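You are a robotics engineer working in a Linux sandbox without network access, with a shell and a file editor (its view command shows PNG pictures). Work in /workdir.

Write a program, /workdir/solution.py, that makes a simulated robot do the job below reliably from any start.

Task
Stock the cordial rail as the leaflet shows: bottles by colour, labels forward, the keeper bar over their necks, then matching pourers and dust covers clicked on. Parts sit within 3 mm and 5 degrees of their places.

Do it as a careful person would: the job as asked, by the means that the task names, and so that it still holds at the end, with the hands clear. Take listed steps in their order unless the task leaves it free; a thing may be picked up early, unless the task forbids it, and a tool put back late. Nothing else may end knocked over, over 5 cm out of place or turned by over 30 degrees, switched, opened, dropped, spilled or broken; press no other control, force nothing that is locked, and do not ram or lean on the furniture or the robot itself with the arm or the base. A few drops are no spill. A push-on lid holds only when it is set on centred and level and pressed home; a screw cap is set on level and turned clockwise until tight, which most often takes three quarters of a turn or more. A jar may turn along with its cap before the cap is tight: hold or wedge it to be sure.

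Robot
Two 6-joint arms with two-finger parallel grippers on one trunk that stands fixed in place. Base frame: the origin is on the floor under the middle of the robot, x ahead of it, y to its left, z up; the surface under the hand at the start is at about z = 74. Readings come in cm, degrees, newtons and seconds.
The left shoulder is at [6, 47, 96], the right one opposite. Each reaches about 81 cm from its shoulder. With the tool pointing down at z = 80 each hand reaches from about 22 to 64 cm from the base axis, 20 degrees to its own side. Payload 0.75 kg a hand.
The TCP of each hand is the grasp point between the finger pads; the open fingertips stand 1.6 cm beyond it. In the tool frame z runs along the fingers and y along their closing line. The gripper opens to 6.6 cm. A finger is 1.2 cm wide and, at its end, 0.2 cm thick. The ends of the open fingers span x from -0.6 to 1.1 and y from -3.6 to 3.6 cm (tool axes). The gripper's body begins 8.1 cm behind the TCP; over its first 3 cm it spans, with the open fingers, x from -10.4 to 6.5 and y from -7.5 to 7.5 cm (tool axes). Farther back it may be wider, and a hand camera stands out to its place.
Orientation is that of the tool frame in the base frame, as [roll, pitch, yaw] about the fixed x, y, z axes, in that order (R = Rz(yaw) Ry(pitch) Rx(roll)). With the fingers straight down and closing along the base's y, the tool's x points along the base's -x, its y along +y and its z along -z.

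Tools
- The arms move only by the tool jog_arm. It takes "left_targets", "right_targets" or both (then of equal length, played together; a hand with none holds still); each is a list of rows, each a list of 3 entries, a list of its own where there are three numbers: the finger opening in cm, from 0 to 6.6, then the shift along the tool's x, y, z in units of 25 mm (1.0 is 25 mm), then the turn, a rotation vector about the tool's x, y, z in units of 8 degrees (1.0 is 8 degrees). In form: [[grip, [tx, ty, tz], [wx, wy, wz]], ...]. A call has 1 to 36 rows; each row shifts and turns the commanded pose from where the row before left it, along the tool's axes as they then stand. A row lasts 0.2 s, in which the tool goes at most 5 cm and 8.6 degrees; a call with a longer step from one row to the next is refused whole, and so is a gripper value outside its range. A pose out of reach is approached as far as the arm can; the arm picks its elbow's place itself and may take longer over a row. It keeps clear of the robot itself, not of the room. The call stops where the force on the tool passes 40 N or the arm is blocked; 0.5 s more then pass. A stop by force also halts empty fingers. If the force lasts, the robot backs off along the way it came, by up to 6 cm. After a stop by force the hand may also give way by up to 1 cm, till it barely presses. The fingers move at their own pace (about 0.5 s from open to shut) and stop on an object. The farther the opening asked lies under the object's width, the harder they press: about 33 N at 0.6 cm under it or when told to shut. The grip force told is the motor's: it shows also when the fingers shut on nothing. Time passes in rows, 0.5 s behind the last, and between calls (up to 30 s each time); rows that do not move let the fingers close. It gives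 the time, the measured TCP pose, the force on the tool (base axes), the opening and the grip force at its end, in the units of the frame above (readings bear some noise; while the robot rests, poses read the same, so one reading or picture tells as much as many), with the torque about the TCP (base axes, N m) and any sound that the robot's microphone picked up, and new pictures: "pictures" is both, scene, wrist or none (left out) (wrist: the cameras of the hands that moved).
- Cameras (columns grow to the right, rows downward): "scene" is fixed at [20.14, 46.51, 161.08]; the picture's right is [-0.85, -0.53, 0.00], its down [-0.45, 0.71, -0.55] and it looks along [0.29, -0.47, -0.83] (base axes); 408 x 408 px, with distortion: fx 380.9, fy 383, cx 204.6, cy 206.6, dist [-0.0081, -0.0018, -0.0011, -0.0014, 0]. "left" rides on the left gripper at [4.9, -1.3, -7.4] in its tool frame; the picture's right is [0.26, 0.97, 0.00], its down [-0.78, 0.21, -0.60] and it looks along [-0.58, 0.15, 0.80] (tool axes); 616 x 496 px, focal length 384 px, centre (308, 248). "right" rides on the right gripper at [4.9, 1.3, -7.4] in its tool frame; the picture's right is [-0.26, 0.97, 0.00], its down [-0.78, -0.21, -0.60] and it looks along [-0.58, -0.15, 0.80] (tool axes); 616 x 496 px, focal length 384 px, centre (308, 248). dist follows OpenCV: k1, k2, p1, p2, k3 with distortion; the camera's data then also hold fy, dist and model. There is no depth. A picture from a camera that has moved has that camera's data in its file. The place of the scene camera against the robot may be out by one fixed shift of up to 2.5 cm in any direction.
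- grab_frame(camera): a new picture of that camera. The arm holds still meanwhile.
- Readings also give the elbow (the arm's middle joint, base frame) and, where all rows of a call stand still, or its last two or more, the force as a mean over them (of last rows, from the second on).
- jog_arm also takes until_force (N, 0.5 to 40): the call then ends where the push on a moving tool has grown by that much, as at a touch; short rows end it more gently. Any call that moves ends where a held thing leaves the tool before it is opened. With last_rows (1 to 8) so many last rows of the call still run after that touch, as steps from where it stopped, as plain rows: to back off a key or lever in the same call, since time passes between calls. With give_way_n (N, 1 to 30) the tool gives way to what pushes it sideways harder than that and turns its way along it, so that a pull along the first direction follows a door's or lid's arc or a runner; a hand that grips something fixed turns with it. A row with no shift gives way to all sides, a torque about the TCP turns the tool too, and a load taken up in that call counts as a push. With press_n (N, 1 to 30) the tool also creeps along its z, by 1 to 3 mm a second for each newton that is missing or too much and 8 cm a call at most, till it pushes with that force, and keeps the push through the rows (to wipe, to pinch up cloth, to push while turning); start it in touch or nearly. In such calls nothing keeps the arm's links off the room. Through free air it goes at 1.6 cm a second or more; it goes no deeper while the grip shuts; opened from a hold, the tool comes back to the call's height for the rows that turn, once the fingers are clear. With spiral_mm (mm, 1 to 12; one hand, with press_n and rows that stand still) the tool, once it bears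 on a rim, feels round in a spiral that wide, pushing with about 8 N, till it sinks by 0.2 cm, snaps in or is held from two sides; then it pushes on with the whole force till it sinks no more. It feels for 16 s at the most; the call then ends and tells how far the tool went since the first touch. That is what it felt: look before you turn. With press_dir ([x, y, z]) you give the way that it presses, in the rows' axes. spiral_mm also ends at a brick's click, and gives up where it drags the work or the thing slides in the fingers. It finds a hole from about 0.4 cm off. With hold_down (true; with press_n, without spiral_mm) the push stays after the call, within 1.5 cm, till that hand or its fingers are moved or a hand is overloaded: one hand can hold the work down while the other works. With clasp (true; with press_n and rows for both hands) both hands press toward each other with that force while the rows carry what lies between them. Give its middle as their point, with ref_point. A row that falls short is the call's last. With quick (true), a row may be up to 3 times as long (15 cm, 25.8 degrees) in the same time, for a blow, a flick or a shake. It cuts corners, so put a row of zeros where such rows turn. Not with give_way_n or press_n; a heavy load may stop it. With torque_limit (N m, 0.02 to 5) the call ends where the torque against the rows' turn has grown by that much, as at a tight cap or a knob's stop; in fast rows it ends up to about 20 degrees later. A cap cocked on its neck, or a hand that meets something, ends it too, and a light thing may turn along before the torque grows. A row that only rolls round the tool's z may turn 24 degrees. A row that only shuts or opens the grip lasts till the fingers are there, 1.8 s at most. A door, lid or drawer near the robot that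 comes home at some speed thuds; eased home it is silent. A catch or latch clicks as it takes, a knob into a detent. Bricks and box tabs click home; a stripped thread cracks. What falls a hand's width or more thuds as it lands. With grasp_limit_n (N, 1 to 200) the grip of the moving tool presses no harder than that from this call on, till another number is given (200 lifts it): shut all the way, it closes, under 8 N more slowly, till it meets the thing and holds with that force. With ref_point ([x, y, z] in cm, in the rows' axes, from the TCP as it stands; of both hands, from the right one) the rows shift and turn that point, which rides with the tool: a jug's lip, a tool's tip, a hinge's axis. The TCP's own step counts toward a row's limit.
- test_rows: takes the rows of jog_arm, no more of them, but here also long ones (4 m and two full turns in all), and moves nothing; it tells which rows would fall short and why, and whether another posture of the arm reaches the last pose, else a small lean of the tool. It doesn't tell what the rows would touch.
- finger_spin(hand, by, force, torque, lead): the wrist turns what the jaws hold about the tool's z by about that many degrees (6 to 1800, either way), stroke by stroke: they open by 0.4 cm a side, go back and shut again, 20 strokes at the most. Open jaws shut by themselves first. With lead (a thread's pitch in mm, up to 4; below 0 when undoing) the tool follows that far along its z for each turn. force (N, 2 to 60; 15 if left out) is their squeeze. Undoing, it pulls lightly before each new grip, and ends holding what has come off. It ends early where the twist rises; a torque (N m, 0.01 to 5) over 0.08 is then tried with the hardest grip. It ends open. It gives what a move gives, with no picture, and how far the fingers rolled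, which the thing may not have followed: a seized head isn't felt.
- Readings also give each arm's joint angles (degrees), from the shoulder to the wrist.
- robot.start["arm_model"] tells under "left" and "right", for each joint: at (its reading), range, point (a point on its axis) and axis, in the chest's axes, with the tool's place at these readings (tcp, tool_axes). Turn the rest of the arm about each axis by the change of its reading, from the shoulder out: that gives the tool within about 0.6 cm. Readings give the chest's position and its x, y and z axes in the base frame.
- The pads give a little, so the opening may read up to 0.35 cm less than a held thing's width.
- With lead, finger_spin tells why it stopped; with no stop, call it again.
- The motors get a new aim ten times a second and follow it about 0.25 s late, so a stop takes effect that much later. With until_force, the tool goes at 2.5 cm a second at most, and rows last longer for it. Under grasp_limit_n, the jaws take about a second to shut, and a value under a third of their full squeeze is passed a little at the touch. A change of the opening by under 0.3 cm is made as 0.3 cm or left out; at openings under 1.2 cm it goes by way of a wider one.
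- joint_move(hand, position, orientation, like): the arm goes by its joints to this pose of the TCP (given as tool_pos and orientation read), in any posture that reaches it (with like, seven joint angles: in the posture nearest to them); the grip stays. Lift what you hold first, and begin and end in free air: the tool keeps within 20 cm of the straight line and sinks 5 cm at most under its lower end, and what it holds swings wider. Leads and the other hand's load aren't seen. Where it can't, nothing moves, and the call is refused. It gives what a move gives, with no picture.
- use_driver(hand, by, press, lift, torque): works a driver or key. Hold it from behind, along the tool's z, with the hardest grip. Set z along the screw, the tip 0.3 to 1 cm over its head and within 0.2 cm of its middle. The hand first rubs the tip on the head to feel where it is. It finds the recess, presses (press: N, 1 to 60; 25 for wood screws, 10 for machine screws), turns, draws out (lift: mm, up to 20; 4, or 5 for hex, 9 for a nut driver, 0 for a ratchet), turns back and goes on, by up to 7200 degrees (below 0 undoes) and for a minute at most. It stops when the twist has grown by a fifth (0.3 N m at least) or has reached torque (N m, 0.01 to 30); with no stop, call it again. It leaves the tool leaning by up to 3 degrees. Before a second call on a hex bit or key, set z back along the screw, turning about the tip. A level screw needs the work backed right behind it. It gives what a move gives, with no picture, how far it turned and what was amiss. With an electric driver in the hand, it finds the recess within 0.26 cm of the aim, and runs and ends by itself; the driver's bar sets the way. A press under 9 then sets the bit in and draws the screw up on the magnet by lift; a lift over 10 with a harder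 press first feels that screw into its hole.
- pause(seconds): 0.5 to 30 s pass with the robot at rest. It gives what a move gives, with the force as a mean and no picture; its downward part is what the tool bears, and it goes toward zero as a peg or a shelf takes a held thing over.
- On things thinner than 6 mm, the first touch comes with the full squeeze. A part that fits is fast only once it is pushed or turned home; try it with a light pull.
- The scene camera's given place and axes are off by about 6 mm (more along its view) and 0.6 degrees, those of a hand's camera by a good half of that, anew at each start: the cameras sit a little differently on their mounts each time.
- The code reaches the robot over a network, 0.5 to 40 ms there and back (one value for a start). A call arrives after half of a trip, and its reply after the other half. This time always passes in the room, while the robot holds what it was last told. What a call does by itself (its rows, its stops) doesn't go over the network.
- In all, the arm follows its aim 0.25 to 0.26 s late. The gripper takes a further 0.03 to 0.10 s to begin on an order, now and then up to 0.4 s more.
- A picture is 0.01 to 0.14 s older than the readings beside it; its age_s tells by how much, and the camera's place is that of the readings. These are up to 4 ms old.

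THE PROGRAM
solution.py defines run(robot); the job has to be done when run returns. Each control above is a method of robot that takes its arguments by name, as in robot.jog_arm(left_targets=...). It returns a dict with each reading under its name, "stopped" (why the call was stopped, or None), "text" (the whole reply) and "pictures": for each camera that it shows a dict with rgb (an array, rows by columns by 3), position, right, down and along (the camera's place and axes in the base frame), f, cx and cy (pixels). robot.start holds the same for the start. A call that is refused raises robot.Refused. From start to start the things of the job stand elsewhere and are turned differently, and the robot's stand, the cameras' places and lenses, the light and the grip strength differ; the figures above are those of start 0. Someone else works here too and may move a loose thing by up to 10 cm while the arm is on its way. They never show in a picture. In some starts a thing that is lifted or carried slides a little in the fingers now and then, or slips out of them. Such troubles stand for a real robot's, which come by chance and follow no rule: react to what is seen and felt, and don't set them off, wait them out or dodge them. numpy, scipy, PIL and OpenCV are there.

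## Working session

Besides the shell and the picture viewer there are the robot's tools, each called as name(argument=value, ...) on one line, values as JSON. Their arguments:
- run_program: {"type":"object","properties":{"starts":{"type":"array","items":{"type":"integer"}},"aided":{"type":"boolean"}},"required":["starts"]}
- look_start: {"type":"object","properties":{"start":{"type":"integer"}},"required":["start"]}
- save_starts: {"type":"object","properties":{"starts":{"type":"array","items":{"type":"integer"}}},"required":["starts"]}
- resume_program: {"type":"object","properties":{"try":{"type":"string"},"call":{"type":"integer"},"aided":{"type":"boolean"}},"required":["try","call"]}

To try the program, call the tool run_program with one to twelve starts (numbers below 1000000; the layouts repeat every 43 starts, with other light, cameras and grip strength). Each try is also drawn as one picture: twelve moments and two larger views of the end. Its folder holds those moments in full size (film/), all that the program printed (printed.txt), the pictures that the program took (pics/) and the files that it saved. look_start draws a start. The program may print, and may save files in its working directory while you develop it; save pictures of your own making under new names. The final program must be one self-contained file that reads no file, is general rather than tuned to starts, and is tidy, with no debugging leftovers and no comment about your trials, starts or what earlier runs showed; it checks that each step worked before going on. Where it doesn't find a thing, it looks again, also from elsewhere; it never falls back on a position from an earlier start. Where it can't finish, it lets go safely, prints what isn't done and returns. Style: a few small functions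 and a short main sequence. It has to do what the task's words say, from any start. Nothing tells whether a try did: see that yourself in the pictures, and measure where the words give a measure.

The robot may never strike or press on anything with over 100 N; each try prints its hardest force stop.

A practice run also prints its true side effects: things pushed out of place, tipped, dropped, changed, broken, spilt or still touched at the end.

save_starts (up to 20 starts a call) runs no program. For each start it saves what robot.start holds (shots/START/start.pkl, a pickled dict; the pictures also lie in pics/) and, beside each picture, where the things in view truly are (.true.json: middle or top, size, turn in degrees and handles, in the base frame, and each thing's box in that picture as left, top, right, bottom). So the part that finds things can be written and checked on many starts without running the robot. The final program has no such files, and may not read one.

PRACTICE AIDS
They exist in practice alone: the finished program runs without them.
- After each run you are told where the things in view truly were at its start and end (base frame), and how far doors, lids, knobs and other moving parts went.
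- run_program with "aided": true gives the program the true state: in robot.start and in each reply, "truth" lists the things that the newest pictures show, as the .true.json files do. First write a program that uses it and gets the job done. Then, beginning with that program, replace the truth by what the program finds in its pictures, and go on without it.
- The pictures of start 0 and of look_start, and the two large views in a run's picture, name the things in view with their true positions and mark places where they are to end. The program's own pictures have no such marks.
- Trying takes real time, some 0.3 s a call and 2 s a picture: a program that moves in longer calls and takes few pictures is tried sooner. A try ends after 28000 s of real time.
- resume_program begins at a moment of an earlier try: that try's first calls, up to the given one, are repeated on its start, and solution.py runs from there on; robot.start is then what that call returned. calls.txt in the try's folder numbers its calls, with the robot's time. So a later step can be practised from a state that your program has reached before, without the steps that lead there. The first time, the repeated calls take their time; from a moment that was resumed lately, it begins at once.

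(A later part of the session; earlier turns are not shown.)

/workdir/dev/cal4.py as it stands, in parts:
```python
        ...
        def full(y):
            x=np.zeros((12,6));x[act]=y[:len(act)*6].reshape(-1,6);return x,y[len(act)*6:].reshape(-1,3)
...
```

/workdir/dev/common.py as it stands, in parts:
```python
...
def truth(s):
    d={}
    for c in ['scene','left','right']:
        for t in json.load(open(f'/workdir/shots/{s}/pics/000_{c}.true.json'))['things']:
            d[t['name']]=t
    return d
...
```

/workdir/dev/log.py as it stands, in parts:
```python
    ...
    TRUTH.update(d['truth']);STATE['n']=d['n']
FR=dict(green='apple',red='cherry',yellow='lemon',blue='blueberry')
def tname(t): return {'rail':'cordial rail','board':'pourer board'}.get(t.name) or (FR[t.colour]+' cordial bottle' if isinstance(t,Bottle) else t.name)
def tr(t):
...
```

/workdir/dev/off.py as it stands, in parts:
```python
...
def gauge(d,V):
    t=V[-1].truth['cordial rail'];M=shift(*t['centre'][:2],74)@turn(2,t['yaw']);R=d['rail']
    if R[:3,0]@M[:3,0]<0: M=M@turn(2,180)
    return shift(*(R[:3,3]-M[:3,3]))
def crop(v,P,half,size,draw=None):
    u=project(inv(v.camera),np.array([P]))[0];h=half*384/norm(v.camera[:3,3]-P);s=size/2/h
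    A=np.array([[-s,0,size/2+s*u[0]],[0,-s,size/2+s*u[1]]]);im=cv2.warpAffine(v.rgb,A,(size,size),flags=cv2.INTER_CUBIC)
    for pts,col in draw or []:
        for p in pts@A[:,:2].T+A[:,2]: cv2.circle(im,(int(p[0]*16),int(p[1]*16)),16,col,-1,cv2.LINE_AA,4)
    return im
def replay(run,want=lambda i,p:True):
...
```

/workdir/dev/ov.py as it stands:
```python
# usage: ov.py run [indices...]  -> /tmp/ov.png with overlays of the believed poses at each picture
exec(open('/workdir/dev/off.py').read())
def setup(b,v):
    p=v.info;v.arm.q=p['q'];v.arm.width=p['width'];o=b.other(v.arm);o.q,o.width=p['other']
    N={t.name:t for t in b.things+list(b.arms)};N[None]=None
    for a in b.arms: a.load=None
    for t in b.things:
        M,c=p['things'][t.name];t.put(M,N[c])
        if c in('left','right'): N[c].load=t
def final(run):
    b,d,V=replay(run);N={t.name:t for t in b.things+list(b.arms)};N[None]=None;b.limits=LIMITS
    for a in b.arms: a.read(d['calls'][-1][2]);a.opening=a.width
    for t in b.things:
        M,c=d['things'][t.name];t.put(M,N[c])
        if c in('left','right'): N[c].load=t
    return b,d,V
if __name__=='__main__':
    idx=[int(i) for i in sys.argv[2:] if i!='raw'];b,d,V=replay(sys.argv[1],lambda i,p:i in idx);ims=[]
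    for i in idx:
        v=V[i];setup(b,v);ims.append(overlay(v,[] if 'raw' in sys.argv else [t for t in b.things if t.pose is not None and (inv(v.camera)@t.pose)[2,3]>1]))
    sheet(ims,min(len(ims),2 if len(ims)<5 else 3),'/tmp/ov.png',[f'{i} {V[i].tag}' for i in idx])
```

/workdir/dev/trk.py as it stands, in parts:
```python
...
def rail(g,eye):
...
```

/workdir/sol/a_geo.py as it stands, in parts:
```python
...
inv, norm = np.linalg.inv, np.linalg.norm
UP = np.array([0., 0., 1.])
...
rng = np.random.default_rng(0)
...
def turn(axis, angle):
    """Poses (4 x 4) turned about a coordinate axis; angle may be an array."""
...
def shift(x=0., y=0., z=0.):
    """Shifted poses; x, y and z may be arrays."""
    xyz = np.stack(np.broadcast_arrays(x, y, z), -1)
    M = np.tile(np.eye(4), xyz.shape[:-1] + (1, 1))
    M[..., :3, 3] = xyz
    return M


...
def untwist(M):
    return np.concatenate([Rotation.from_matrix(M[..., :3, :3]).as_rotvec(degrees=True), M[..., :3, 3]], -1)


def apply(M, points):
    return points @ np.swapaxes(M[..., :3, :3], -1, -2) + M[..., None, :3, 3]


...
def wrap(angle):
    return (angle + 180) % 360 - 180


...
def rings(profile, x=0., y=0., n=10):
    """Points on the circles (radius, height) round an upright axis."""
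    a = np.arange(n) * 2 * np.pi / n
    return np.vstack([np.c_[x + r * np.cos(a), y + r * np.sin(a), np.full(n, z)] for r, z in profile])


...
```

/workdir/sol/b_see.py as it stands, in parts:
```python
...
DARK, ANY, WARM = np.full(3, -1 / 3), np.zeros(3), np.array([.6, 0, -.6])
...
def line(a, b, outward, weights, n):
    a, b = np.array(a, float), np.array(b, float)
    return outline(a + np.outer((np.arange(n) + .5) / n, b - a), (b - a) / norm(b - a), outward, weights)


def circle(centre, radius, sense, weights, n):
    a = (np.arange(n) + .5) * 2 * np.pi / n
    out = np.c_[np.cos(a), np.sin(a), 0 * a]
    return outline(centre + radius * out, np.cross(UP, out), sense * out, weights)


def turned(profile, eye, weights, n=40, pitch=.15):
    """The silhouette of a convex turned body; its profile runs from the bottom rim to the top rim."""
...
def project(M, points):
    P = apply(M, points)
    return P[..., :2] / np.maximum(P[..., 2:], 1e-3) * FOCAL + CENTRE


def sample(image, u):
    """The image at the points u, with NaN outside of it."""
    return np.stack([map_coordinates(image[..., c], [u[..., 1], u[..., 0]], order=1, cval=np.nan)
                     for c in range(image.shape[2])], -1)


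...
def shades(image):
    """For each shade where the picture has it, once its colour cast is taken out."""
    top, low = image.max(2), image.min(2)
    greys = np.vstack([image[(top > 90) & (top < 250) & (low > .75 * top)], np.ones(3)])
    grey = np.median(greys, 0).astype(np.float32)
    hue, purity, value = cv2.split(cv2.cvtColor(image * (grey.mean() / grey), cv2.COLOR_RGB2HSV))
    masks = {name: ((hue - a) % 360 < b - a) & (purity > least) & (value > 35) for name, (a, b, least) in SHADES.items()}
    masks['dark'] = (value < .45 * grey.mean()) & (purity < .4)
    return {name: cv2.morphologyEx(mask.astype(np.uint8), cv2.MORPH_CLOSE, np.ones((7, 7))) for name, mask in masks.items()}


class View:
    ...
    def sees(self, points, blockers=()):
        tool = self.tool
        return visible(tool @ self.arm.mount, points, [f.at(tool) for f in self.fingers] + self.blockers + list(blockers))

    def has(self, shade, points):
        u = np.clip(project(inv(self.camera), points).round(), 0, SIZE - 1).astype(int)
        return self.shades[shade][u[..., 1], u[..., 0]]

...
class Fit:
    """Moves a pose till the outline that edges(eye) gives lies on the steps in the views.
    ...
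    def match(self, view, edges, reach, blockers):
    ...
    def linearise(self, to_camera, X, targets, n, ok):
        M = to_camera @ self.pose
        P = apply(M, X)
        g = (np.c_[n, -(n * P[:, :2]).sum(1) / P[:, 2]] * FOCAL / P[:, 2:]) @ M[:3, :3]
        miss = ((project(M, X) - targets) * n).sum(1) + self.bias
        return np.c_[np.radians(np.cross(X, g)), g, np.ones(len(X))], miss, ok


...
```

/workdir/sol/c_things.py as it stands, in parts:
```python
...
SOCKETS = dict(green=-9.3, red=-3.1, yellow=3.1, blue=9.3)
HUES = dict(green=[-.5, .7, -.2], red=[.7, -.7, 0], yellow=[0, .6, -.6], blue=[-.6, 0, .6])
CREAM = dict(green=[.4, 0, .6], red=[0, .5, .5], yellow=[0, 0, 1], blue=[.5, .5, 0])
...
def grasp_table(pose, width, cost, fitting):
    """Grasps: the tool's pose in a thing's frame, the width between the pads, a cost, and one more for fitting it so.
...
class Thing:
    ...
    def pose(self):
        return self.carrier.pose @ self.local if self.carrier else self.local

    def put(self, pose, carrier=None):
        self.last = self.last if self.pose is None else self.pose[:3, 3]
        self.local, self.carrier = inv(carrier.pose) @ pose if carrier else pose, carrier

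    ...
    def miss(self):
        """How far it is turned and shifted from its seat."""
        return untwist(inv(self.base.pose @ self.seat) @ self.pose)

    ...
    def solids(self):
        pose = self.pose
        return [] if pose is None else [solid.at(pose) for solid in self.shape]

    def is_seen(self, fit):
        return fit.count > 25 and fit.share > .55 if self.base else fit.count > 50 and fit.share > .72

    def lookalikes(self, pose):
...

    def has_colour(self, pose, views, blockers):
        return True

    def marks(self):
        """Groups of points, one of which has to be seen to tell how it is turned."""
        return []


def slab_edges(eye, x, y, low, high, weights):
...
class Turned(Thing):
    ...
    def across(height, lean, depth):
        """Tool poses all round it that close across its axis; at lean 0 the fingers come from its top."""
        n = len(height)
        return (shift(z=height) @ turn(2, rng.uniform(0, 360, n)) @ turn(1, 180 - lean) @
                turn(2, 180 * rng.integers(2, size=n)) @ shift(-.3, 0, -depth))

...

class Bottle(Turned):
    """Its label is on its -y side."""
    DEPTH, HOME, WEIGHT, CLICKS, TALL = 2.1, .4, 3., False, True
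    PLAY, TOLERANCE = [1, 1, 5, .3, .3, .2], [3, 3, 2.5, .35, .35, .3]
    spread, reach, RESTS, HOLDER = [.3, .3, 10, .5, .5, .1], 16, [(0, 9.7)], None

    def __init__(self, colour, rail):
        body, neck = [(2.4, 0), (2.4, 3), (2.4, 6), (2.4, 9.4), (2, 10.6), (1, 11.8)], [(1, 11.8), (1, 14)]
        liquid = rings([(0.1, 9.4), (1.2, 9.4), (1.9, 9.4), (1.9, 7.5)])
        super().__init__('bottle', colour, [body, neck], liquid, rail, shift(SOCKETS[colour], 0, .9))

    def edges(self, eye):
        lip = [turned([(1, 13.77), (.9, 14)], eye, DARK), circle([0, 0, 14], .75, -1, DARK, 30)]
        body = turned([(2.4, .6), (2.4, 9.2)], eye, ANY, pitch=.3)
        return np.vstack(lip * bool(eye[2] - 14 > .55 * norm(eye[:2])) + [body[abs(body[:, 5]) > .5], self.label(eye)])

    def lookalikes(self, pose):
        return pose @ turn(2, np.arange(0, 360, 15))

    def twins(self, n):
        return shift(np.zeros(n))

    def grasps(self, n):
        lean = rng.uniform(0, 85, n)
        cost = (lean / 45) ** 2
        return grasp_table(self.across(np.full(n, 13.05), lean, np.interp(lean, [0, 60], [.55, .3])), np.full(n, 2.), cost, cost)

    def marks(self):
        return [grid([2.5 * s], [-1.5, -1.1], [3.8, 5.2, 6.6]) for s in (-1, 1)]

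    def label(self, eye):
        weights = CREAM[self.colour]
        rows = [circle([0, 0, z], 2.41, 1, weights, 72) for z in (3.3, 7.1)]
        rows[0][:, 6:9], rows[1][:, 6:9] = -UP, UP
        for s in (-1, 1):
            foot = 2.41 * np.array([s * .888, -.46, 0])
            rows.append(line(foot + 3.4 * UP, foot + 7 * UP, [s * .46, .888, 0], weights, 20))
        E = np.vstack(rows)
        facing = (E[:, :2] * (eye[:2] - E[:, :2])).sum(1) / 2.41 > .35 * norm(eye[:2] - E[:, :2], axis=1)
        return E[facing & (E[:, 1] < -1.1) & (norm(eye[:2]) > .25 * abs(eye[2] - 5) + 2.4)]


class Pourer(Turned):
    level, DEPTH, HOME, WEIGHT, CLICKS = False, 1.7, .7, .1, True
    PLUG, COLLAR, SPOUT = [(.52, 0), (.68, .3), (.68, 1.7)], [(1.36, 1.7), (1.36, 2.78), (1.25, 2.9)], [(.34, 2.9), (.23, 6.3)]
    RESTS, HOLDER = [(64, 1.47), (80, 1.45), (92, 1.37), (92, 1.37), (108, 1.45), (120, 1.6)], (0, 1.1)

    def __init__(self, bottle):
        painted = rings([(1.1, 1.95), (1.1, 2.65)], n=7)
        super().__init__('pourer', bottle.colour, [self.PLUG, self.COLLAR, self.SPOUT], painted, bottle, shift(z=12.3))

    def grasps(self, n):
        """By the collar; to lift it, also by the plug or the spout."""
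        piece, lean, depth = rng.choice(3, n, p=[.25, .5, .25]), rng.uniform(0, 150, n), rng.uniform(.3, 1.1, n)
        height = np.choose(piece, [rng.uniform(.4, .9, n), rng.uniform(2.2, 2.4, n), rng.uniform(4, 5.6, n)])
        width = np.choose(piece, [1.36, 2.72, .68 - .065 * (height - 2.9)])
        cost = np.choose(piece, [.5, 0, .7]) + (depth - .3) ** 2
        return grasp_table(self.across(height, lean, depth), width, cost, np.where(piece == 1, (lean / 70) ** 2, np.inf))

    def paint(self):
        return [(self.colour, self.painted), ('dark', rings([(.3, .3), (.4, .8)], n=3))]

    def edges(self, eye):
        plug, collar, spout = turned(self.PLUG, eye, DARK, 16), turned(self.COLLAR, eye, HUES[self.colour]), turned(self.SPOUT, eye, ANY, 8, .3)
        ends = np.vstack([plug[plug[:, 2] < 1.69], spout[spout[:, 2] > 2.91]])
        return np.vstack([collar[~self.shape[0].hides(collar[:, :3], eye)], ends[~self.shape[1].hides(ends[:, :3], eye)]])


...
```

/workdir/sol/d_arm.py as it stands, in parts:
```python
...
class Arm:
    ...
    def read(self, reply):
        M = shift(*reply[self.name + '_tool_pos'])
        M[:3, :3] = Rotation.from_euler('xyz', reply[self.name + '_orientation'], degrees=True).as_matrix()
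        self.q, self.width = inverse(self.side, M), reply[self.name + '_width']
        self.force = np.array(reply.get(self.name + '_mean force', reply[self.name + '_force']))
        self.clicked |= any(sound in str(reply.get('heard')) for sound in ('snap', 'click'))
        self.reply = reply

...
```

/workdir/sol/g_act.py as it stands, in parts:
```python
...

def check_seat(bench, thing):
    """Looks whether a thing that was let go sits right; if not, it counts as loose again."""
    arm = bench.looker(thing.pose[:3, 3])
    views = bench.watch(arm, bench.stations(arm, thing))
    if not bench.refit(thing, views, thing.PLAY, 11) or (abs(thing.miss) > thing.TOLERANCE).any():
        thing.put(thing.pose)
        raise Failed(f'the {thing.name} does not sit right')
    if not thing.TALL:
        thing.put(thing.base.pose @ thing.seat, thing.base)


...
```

```bash
cd /workdir; rm -rf sol_bak2; cp -r sol sol_bak2; python3 - <<'E'
import re
def sub(path, old, new, count=1):
    s=open(path).read()
    assert old in s, (path, old[:60])
    open(path,'w').write(s.replace(old,new,count))
c='sol/c_things.py'
sub(c,'''        return fit.count > 25 and fit.share > .55 if self.base else fit.count > 50 and fit.share > .72
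''','''        return fit.count * fit.share > 13 and fit.share > .55 if self.base else fit.count > 50 and fit.share > .72
''')
sub(c,'''
    def has_colour(self, pose, views, blockers):
        return True

    def marks(self):
        """Groups of points, one of which has to be seen to tell how it is turned."""
        return []
''','''
    def has_colour(self, pose, views, blockers):
        return True
''')
s=open(c).read()
a,b=s.index('class Bottle(Turned):'),s.index('class Pourer(Turned):')
s=s[:a]+'''class Bottle(Turned):
    """Its label is on its -y side; LABEL_ENDS are the directions from its axis to the label's two upright edges."""
    DEPTH, HOME, WEIGHT, CLICKS, TALL = 2.1, .4, 3., False, True
    PLAY, TOLERANCE = [1, 1, .1, .3, .3, .2], [3, 3, 3, .35, .35, .3]
    spread, reach, RESTS, HOLDER = [.3, .3, .1, .5, .5, .1], 16, [(0, 9.7)], None
    LABEL_ENDS = np.array([[-.87, -.492, 0], [.87, -.492, 0]])

    def __init__(self, colour, rail):
        body, neck = [(2.4, 0), (2.4, 3), (2.4, 6), (2.4, 9.4), (2, 10.6), (1, 11.8)], [(1, 11.8), (1, 14)]
        liquid = rings([(0.1, 9.4), (1.2, 9.4), (1.9, 9.4), (1.9, 7.5)])
        super().__init__('bottle', colour, [body, neck], liquid, rail, shift(SOCKETS[colour], 0, .9))

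    def edges(self, eye):
        """The outline of the cordial, or of the label where that covers it; from above, that of the lip."""
        E, steep = turned([(2.3, .58), (2.3, 9.6)], eye, HUES[self.colour], pitch=.3), eye[2] - 9.6 > .8 * norm(eye[:2])
        covered = (E[:, 1] < -1) & (abs(E[:, 2] - 6) < 2.7)
        E[covered] *= np.r_[2.45 / 2.3, 2.45 / 2.3, np.ones(7), ANY]
        lip = [turned([(1, 13.77), (.9, 14)], eye, DARK), circle([0, 0, 14], .75, -1, DARK, 30)]
        return np.vstack(lip * bool(eye[2] - 14 > .55 * norm(eye[:2])) + [E[E[:, 2] < 9.7 - .15 * steep]])

    def twins(self, n):
        return shift(np.zeros(n))

    def grasps(self, n):
        lean = rng.uniform(0, 85, n)
        cost = (lean / 45) ** 2
        return grasp_table(self.across(np.full(n, 13.05), lean, np.interp(lean, [0, 60], [.55, .3])), np.full(n, 2.), cost, cost)

    @staticmethod
    def faces(points, eye):
        """Which points on its side face an eye."""
        return ((eye - points) * points)[:, :2].sum(1) > .5 * norm(points[:, :2], axis=1) * norm(eye - points, axis=1)

    def labelled(self, eye):
        """Its outline with the label's upright edges."""
        E = np.vstack([line(2.45 * end + 3.4 * UP, 2.45 * end + 7 * UP, [0, 1, 0] - end[1] * end, CREAM[self.colour], 20)
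                       for end in self.LABEL_ENDS])
        return np.vstack([self.edges(eye), E[self.faces(E[:, :3], eye)]])

    def label_turn(self, views, blockers):
        """About how far it has to be turned for its label to lie where the views do not have its colour."""
        ring, angles, pale = rings([(2.45, z) for z in (3.7, 5.2, 6.7)], n=90), np.arange(0, 360, 4), 0
        points = apply(self.pose, ring)
        for view in views:
            seen = view.sees(points, blockers) & self.faces(ring, (inv(self.pose) @ view.camera)[:3, 3])
            pale += seen * (1 - 2. * view.has(self.colour, points))
        label = apply(turn(2, -angles), ring)[..., 1] < 2.45 * self.LABEL_ENDS[0, 1]
        return angles[(label @ pale + 5 * (angles == 0)).argmax()]


'''+s[b:]
s=s.replace("rng.uniform(0, 150, n), rng.uniform(.3, 1.1, n)\n        height = np.choose(piece, [rng.uniform(.4, .9, n), rng.uniform(2.2, 2.4, n)","rng.uniform(0, 150, n), rng.uniform(.3, 1.15, n)\n        height = np.choose(piece, [rng.uniform(.4, .9, n), rng.uniform(2.2, 2.55, n)")
open(c,'w').write(s)
E
cat > /tmp/y1.py <<'E'
exec(open('/workdir/dev/ov.py').read().split("if __name__")[0])
FR=dict(green='apple',red='cherry',yellow='lemon',blue='blueberry')
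rows=[]
for run in sys.argv[1:]:
    b,d,V=replay(run,lambda i,p:p['tag'] in('locate','check_seat') and i<150)
    for i,v in enumerate(V):
        if v is None: continue
        setup(b,v)
        tr=v.truth['cordial rail'];dy=wrap(2*(untwist(b.rail.pose)[2]-tr['yaw']))/2
        for t in b.bottles:
            if t.pose is None or t.carrier in b.arms or (v.arm is b.right and run[-2:]=='13'): continue
            tr=v.truth[FR[t.colour]+' cordial bottle'];true=shift(*t.pose[:3,3])@turn(2,tr['yaw']+dy)
            if norm(true[:2,3]-tr['centre'][:2])>1.3: continue
            bl=b.solids(t);keep=t.local,t.carrier
            t.put(true@turn(2,rng.normal(0,3)))
            f0=Fit([v],t.edges,t.pose,t.spread,11,bl)
            if f0.count+0<1 or f0.count/max(f0.share,.01)<50: t.local,t.carrier=keep;continue
            t.put(f0.pose);c=t.label_turn([v],bl);t.put(f0.pose@turn(2,c))
            f=Fit([v],t.labelled,t.pose,[.3,.3,8,.3,.3,.2],7,bl)
            info=1/inv(f.information+np.diag(np.array([.3,.3,8,.3,.3,.2])**-2))[2,2]
            eye=(inv(true)@v.camera)[:3,3];az=np.degrees(np.arctan2(eye[0],-eye[1]));el=np.degrees(np.arctan2(eye[2]-5,norm(eye[:2])))
            rows.append((list(SOCKETS).index(t.colour),az,el,norm(eye),f0.count,f0.share,f0.bias,wrap(c),info,untwist(inv(true)@f.pose)[2],f0.pose[2,3]))
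            t.local,t.carrier=keep
    del V
R=np.array(rows);np.save('/tmp/R.npy',R)
print(len(R),'share q',np.percentile(R[:,5],[2,10,25,50,75]).round(2),'bias',np.percentile(R[:,6],[10,50,90]).round(2))
for c in range(4): m=R[:,0]==c;print('colour',c,m.sum(),np.percentile(R[m,5],[5,25,50]).round(2),np.median(R[m,6]).round(2))
for lo,hi in((0,.1),(.1,1),(1,3),(3,6),(6,12),(12,1e3)):
    m=(R[:,8]>lo)&(R[:,8]<=hi)
    if m.any(): print('info',lo,hi,m.sum(),'err',np.median(R[m,9]).round(1),np.percentile(abs(R[m,9]),[50,90,100]).round(1),'coarse',np.sort(abs(R[m,7]))[-5:])
for lo in range(-120,120,20):
    m=(R[:,1]>=lo)&(R[:,1]<lo+20)&(R[:,8]>1)
    if m.any(): print('az',lo,m.sum(),np.median(R[m,9]).round(1),R[m,9].std().round(1),np.median(R[m,8]).round(1))
E
python3 /tmp/y1.py 036_start24 036_start13 036_start0
```

```text
239 share q [0.15 0.4  0.58 0.71 0.82] bias [-0.09  0.02  0.14]
colour 0 59 [0.17 0.52 0.65] 0.04
colour 1 59 [0.47 0.65 0.76] -0.01
colour 2 64 [0.2  0.62 0.75] 0.03
colour 3 57 [0.4  0.58 0.68] 0.0
info 0 0.1 145 err -0.3 [  2.2   8.5 179.2] coarse [ 76.  88. 120. 156. 176.]
info 0.1 1 9 err -1.3 [  1.4  66.8 168.4] coarse [  0.   0.   0.  40. 168.]
info 1 3 28 err -0.4 [  0.9 109.3 150.2] coarse [ 52. 108. 132. 144. 152.]
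info 3 6 32 err -0.6 [  1.1   2.1 168.6] coarse [  0.   0.   8.   8. 168.]
info 6 12 20 err -0.9 [1.2 2.7 3.2] coarse [0. 0. 0. 0. 8.]
info 12 1000.0 5 err -0.9 [1.6 2.5 2.9] coarse [0. 0. 0. 0. 0.]
az -100 5 0.1 0.6 2.8
az -80 10 0.8 1.2 5.6
az -60 9 0.4 1.1 5.8
az -40 11 -0.5 0.9 3.1
az -20 3 2.8 4.5 1.9
az 0 3 -0.3 1.4 1.8
az 20 14 -1.9 1.2 4.7
az 40 13 -0.9 0.6 7.1
az 60 10 -0.9 1.2 4.5
az 80 1 -1.5 0.0 1.9
az 100 1 47.3 0.0 2.0
```

```bash
cd /workdir; sed -i 's/np.array(\[\[-.87, -.492, 0\], \[.87, -.492, 0\]\])/np.array([[-.866, -.5, 0], [.866, -.5, 0]])/' sol/c_things.py
python3 - <<'E'
s=open('/tmp/y1.py').read()
s=s.replace("            t.local,t.carrier=keep\n    del V","""            if (abs(wrap(c))>20 if MODE=='c' else f0.share<.5) and len(ims)<24:
                M=inv(v.camera)@f0.pose;E=t.edges(inv(M)[:3,3]);E=E[v.sees(apply(f0.pose,E[:,:3]),bl)]
                ims.append(crop(v,true[:3,3]+7*UP,8,260,[(project(M,E[:,:3]),(255,0,255))]));lab.append(f'{run[-2:]} {i} {t.colour[0]} az{az:.0f} c{wrap(c)} s{f0.share:.2f}')
            t.local,t.carrier=keep
    del V""").replace("rows=[]","rows=[];ims=[];lab=[];MODE=os.environ.get('MODE','c')")+"\nsheet(ims,6,'/tmp/ov.png',lab)\n"
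open('/tmp/y1.py','w').write(s)
E
python3 /tmp/y1.py 036_start24 036_start13 036_start0 | head -3
```

```text
239 share q [0.15 0.4  0.58 0.71 0.82] bias [-0.09  0.02  0.14]
colour 0 59 [0.17 0.52 0.65] 0.04
colour 1 59 [0.47 0.65 0.76] -0.01
```

View /tmp/ov.png

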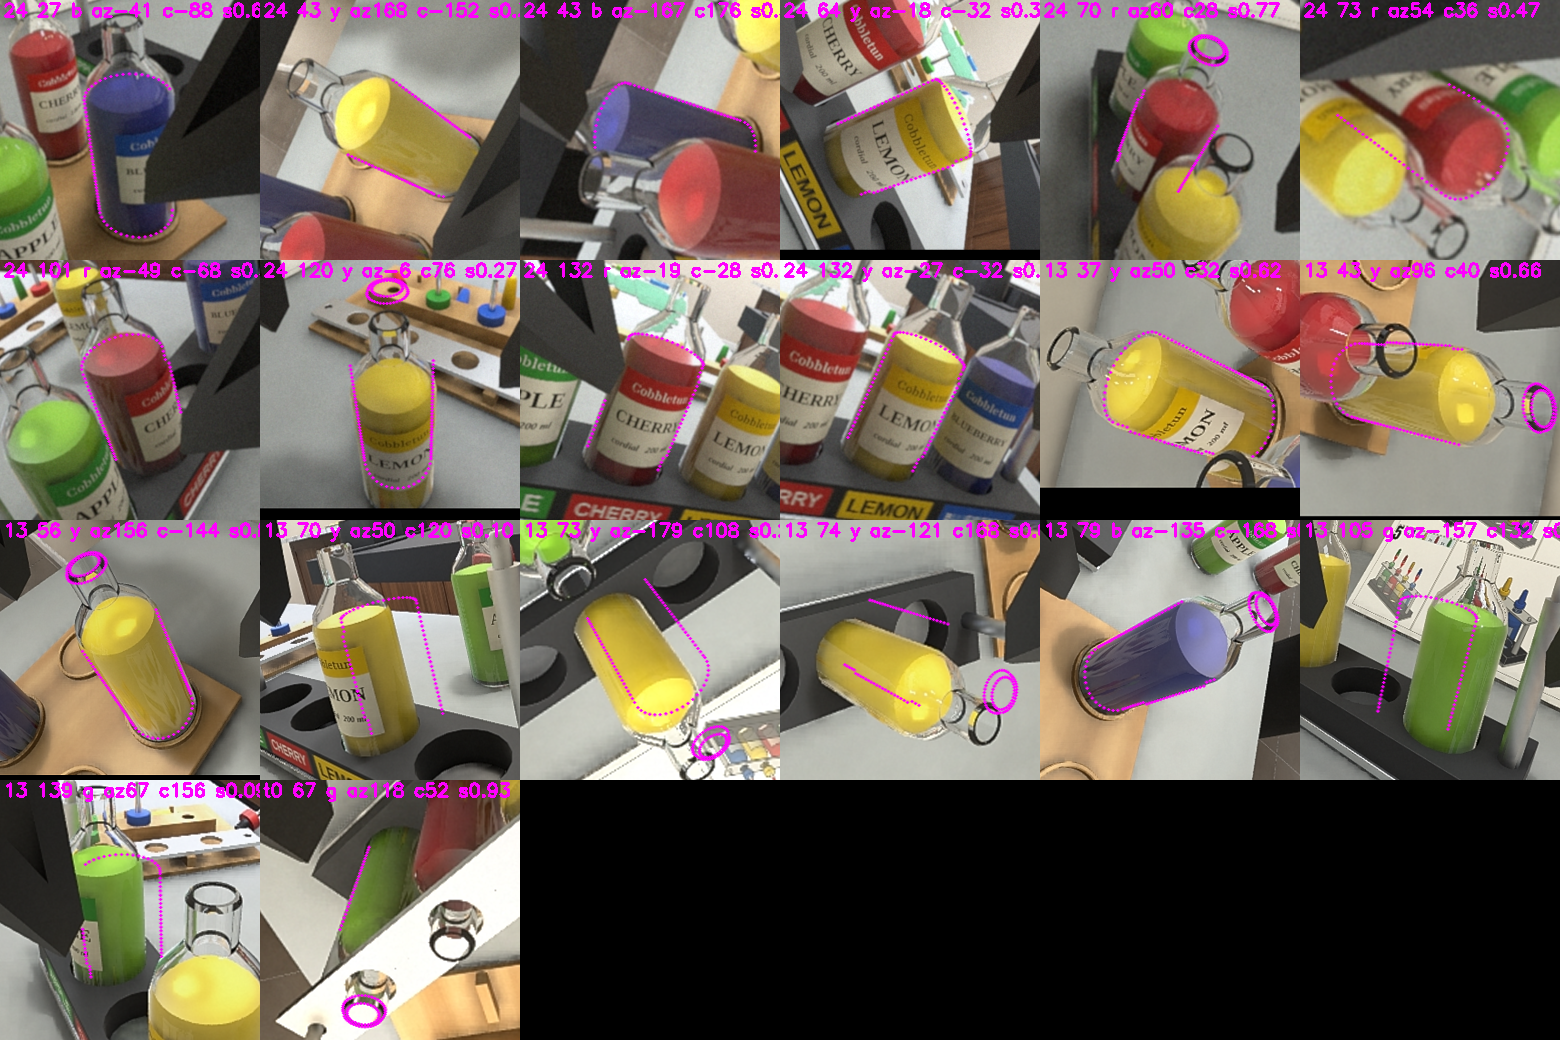

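```bash
cd /workdir; cat > /tmp/y2.py <<'E'
exec(open('/workdir/dev/ov.py').read().split("if __name__")[0])
FR=dict(green='apple',red='cherry',yellow='lemon',blue='blueberry')
rows=[]
for run in sys.argv[1:]:
    b,d,V=replay(run,lambda i,p:p['tag'] in('locate','check_seat') and i<150)
    for i,v in enumerate(V):
        if v is None: continue
        setup(b,v)
        tr=v.truth['cordial rail'];dy=wrap(2*(untwist(b.rail.pose)[2]-tr['yaw']))/2
        top,low=v.image.max(2),v.image.min(2);grey=np.median(v.image[(top>90)&(top<250)&(low>.75*top)],0)
        for t in b.bottles:
            if t.pose is None or t.carrier in b.arms or (v.arm is b.right and run[-2:]=='13'): continue
            tr=v.truth[FR[t.colour]+' cordial bottle'];true=shift(*t.pose[:3,3])@turn(2,tr['yaw']+dy)
            if norm(true[:2,3]-tr['centre'][:2])>.6: continue
            bl=b.solids(t)
            f0=Fit([v],t.edges,true,t.spread,11,bl)
            if f0.count<35 or f0.share<.55: continue
            ring=rings([(2.45,z) for z in(3.7,5.2,6.7)],n=90);P=apply(f0.pose,ring)
            seen=v.sees(P,bl)&t.faces(ring,(inv(f0.pose)@v.camera)[:3,3])
            px=sample(v.image,project(inv(v.camera),P));a=abs(np.degrees(np.arctan2(ring[:,0],-ring[:,1])))
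            for lab,m in((1,seen&(a<54)),(0,seen&(a>66))):
                if m.sum()>8:
                    r=[np.percentile((p@CREAM[t.colour])/p.max(1),[20,50,80]) for p in(px[m],px[m]/grey)]
                    rows.append((list(SOCKETS).index(t.colour),lab,*r[0],*r[1]))
    del V
R=np.array(rows)
for c in range(4):
    for lab in(0,1):
        m=(R[:,0]==c)&(R[:,1]==lab);print(list(SOCKETS)[c],lab,m.sum(),'raw',np.percentile(R[m,3],[0,5,50,95,100]).round(2),'bal',np.percentile(R[m,6],[0,5,50,95,100]).round(2))
E
python3 /tmp/y2.py 036_start24 036_start13 036_start0
```

```text
green 0 7 raw [0.51 0.51 0.55 0.63 0.64] bal [0.52 0.53 0.57 0.66 0.67]
green 1 7 raw [0.85 0.86 0.9  0.92 0.92] bal [0.91 0.91 0.92 0.96 0.97]
red 0 20 raw [0.27 0.37 0.43 0.7  0.72] bal [0.29 0.38 0.46 0.7  0.73]
red 1 21 raw [0.79 0.81 0.88 0.92 0.93] bal [0.86 0.86 0.91 0.96 0.96]
yellow 0 14 raw [0.23 0.25 0.3  0.37 0.38] bal [0.26 0.27 0.33 0.39 0.41]
yellow 1 15 raw [0.73 0.74 0.83 0.85 0.85] bal [0.84 0.85 0.87 0.92 0.93]
blue 0 13 raw [0.53 0.54 0.71 0.81 0.85] bal [0.47 0.5  0.62 0.78 0.81]
blue 1 10 raw [0.96 0.96 0.98 0.98 0.99] bal [0.95 0.96 0.98 0.98 0.98]
```

```bash
cd /workdir; cat > dev/sub.py <<'E'
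def sub(path, old, new, count=1):
    path='/workdir/sol/'+path
    s=open(path).read()
    assert old in s, (path, old[:70])
    open(path,'w').write(s.replace(old,new,count))
def between(path, a, b, new):
    path='/workdir/sol/'+path
    s=open(path).read()
    i=s.index(a);j=s.index(b,i) if b else len(s)
    open(path,'w').write(s[:i]+new+s[j:])
E
python3 - <<'E'
exec(open('/workdir/dev/sub.py').read())
sub('b_see.py',"""    masks['dark'] = (value < .45 * grey.mean()) & (purity < .4)
""","""    masks['dark'] = (value < .45 * grey.mean()) & (purity < .4)
    masks['cream'] = purity < np.where(abs(hue - 230) < 50, .1, .22)
""")
sub('c_things.py',"pale += seen * (1 - 2. * view.has(self.colour, points))","pale += seen * (2. * view.has('cream', points) - 1)")
sub('c_things.py',"for its label to lie where the views do not have its colour.","for its label to lie where the views have it.")
E
sed -i 's/if norm(true\[:2,3\]-tr\[.centre.\]\[:2\])>1.3: continue/if norm(true[:2,3]-tr["centre"][:2])>.7 or abs(true[2,3]+7-tr["centre"][2])>.5: continue/' /tmp/y1.py
MODE=s python3 /tmp/y1.py 036_start24 036_start13 036_start0
```

```text
129 share q [0.34 0.45 0.56 0.73 0.82] bias [-0.06  0.02  0.13]
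colour 0 27 [0.38 0.52 0.59] 0.07
colour 1 41 [0.45 0.59 0.76] -0.0
colour 2 30 [0.41 0.6  0.74] 0.05
colour 3 31 [0.39 0.56 0.72] -0.02
info 0 0.1 71 err -0.2 [ 2.1  5.7 26.7] coarse [ 0.  0.  0. 20. 28.]
info 0.1 1 4 err -0.4 [0.9 4.8 6.5] coarse [ 0.  0.  0. 12.]
info 1 3 19 err -0.2 [0.7 1.9 9.8] coarse [0. 0. 0. 0. 0.]
info 3 6 21 err -0.1 [0.9 1.4 3.1] coarse [ 0.  0.  0.  0. 12.]
info 6 12 12 err -0.6 [0.8 1.4 1.8] coarse [0. 0. 0. 0. 0.]
info 12 1000.0 2 err -0.8 [0.8 1.1 1.1] coarse [0. 0.]
az -100 3 -0.0 0.6 2.2
az -80 6 0.5 0.6 5.6
az -60 4 1.2 0.3 5.8
az -40 4 -1.1 0.4 1.9
az -20 3 2.6 4.2 1.2
az 0 2 -0.4 0.5 1.8
az 20 11 -1.3 1.1 4.1
az 40 12 -0.3 0.7 6.4
az 60 9 -0.4 0.6 4.1
```

View /tmp/ov.png

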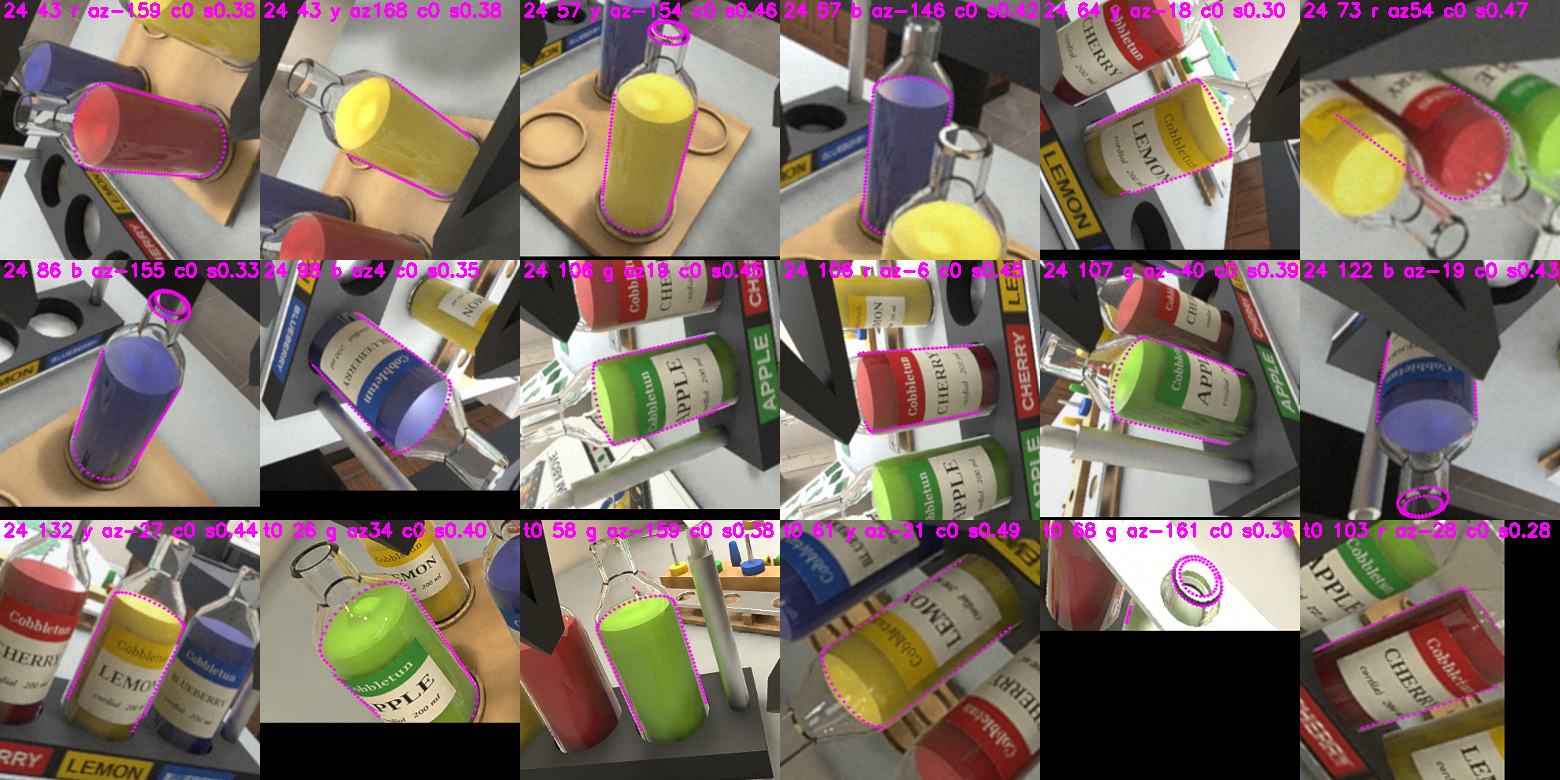

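```bash
cd /workdir; cat > /tmp/y3.py <<'E'
exec(open('/workdir/dev/ov.py').read().split("if __name__")[0])
FR=dict(green='apple',red='cherry',yellow='lemon',blue='blueberry')
def parts(t,eye):
    P={}
    for r in(2.2,2.3,2.4):
        for nm,w in(('hue',HUES[t.colour]),('any',ANY)):
            E=turned([(r,.58),(r,9.6)],eye,w,pitch=.3);side=abs(E[:,5])>.5;cov=(E[:,1]<-1)&(abs(E[:,2]-6)<2.7)
            P[f'side {r} {nm}']=E[side&~cov]
    E=turned([(2.45,.58),(2.45,9.6)],eye,ANY,pitch=.3);P['cov']=E[(abs(E[:,5])>.5)&(E[:,1]<-1.2)&(abs(E[:,2]-6)<2.7)]
    E=turned([(2.3,.58),(2.3,9.6)],eye,HUES[t.colour],pitch=.3)
    P['bottom']=E[E[:,2]<.59];P['top']=E[E[:,2]>9.59]
    E=circle([0,0,9.6],2.3,1,-DARK,40);E=E[t.faces(E[:,:3],eye*[1,1,0]+9.6*UP)];E[:,6:9]=-UP;P['surface']=E
    for z,s in((3.3,-1),(7.1,1)):
        E=circle([0,0,z],2.45,1,CREAM[t.colour],72);E[:,6:9]=s*UP;P[f'label {z}']=E[t.faces(E[:,:3],eye)&(E[:,1]<-1.3)]
    P['lip out']=turned([(1, 13.77), (.9, 14)], eye, DARK);P['lip in']=circle([0, 0, 14], .75, -1, DARK, 30)
    return P
import collections
S=collections.defaultdict(list)
for run in sys.argv[1:]:
    b,d,V=replay(run,lambda i,p:p['tag'] in('locate','check_seat') and i<150)
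    for i,v in enumerate(V):
        if v is None: continue
        setup(b,v)
        tr=v.truth['cordial rail'];dy=wrap(2*(untwist(b.rail.pose)[2]-tr['yaw']))/2
        for t in b.bottles:
            if t.pose is None or t.carrier in b.arms or (v.arm is b.right and run[-2:]=='13'): continue
            tr=v.truth[FR[t.colour]+' cordial bottle'];true=shift(*t.pose[:3,3])@turn(2,tr['yaw']+dy)
            if norm(true[:2,3]-tr["centre"][:2])>.7 or abs(true[2,3]+7-tr["centre"][2])>.5: continue
            bl=b.solids(t)
            f=Fit([v],t.edges,true,t.spread,11,bl)
            if f.count<25: continue
            eye=(inv(f.pose)@v.camera)[:3,3];dist=norm(eye-5*UP);el=np.degrees(np.arctan2(eye[2]-9.6,norm(eye[:2])))
            for k,E in parts(t,eye).items():
                if len(E)==0: continue
                m=f.match(v,lambda e:E,4,bl);f.bias=0;_,miss,ok=f.linearise(*m)
                if len(ok)>8: S[k].append((el,ok.mean(),np.median(miss[ok])*dist/384 if ok.any() else np.nan,(ok&(abs(miss)<1.2)).mean(),(ok&(abs(miss)<2)).mean()))
    del V
for k,r in S.items():
    r=np.array(r)
    for lo,hi in((-90,20),(20,40),(40,90)):
        m=(r[:,0]>lo)&(r[:,0]<=hi)
        if m.sum()>3: print(f'{k:14s} el {lo:3d} n {m.sum():3d} found {r[m,1].mean():.2f} miss {np.nanmedian(r[m,2]):5.2f} sd {np.nanstd(r[m,2]):.2f} in1.2 {r[m,3].mean():.2f} in2 {r[m,4].mean():.2f}')
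E
python3 /tmp/y3.py 036_start24 036_start13 036_start0 2>&1 | grep -v Warn
```

```text
side 2.2 hue   el -90 n  34 found 0.72 miss -0.11 sd 0.04 in1.2 0.31 in2 0.47
side 2.2 hue   el  20 n  56 found 0.67 miss -0.11 sd 0.04 in1.2 0.27 in2 0.43
side 2.2 hue   el  40 n  50 found 0.70 miss -0.13 sd 0.07 in1.2 0.20 in2 0.35
side 2.2 any   el -90 n  34 found 0.97 miss -0.12 sd 0.07 in1.2 0.34 in2 0.52
side 2.2 any   el  20 n  56 found 0.97 miss -0.09 sd 0.05 in1.2 0.38 in2 0.58
side 2.2 any   el  40 n  50 found 0.93 miss -0.16 sd 0.07 in1.2 0.22 in2 0.39
side 2.3 hue   el -90 n  34 found 0.71 miss -0.01 sd 0.02 in1.2 0.66 in2 0.68
side 2.3 hue   el  20 n  56 found 0.69 miss -0.00 sd 0.02 in1.2 0.58 in2 0.62
side 2.3 hue   el  40 n  50 found 0.70 miss -0.03 sd 0.05 in1.2 0.57 in2 0.63
side 2.3 any   el -90 n  34 found 0.99 miss -0.04 sd 0.05 in1.2 0.66 in2 0.83
side 2.3 any   el  20 n  56 found 0.99 miss -0.01 sd 0.04 in1.2 0.63 in2 0.82
side 2.3 any   el  40 n  50 found 0.99 miss -0.07 sd 0.06 in1.2 0.47 in2 0.76
side 2.4 hue   el -90 n  34 found 0.70 miss  0.07 sd 0.03 in1.2 0.50 in2 0.61
side 2.4 hue   el  20 n  56 found 0.68 miss  0.07 sd 0.04 in1.2 0.44 in2 0.57
side 2.4 hue   el  40 n  50 found 0.69 miss  0.05 sd 0.03 in1.2 0.51 in2 0.61
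side 2.4 any   el -90 n  34 found 0.99 miss  0.03 sd 0.06 in1.2 0.67 in2 0.85
side 2.4 any   el  20 n  56 found 0.99 miss  0.06 sd 0.04 in1.2 0.56 in2 0.77
side 2.4 any   el  40 n  50 found 0.99 miss  0.02 sd 0.05 in1.2 0.67 in2 0.86
cov            el -90 n  23 found 0.98 miss -0.00 sd 0.01 in1.2 0.86 in2 0.92
cov            el  20 n  38 found 0.99 miss  0.00 sd 0.01 in1.2 0.84 in2 0.90
cov            el  40 n  29 found 0.99 miss  0.00 sd 0.04 in1.2 0.81 in2 0.90
bottom         el -90 n   6 found 1.00 miss -0.00 sd 0.00 in1.2 1.00 in2 1.00
bottom         el  20 n  19 found 0.87 miss -0.00 sd 0.02 in1.2 0.78 in2 0.81
bottom         el  40 n  21 found 0.85 miss -0.01 sd 0.05 in1.2 0.69 in2 0.75
top            el -90 n  33 found 0.98 miss -0.02 sd 0.06 in1.2 0.65 in2 0.78
top            el  20 n  55 found 0.96 miss  0.03 sd 0.08 in1.2 0.49 in2 0.61
top            el  40 n  38 found 0.78 miss  0.19 sd 0.07 in1.2 0.11 in2 0.19
surface        el -90 n  31 found 0.68 miss  0.24 sd 0.16 in1.2 0.04 in2 0.09
surface        el  20 n  45 found 0.35 miss  0.20 sd 0.17 in1.2 0.04 in2 0.05
surface        el  40 n  37 found 0.32 miss  0.23 sd 0.16 in1.2 0.02 in2 0.03
lip out        el -90 n  28 found 0.79 miss  0.02 sd 0.08 in1.2 0.39 in2 0.49
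lip out        el  20 n  50 found 0.82 miss  0.00 sd 0.06 in1.2 0.50 in2 0.62
lip out        el  40 n  44 found 0.94 miss  0.01 sd 0.01 in1.2 0.83 in2 0.88
lip in         el -90 n  25 found 0.80 miss -0.05 sd 0.11 in1.2 0.26 in2 0.43
lip in         el  20 n  50 found 0.89 miss -0.06 sd 0.09 in1.2 0.39 in2 0.63
lip in         el  40 n  44 found 0.96 miss -0.00 sd 0.05 in1.2 0.76 in2 0.85
label 3.3      el -90 n  20 found 0.96 miss  0.02 sd 0.09 in1.2 0.78 in2 0.85
label 3.3      el  20 n  17 found 0.71 miss  0.07 sd 0.08 in1.2 0.36 in2 0.48
label 7.1      el -90 n  25 found 1.00 miss  0.04 sd 0.08 in1.2 0.74 in2 0.85
label 7.1      el  20 n  24 found 0.90 miss -0.01 sd 0.10 in1.2 0.60 in2 0.64
label 7.1      el  40 n  10 found 0.90 miss  0.01 sd 0.06 in1.2 0.78 in2 0.88
```

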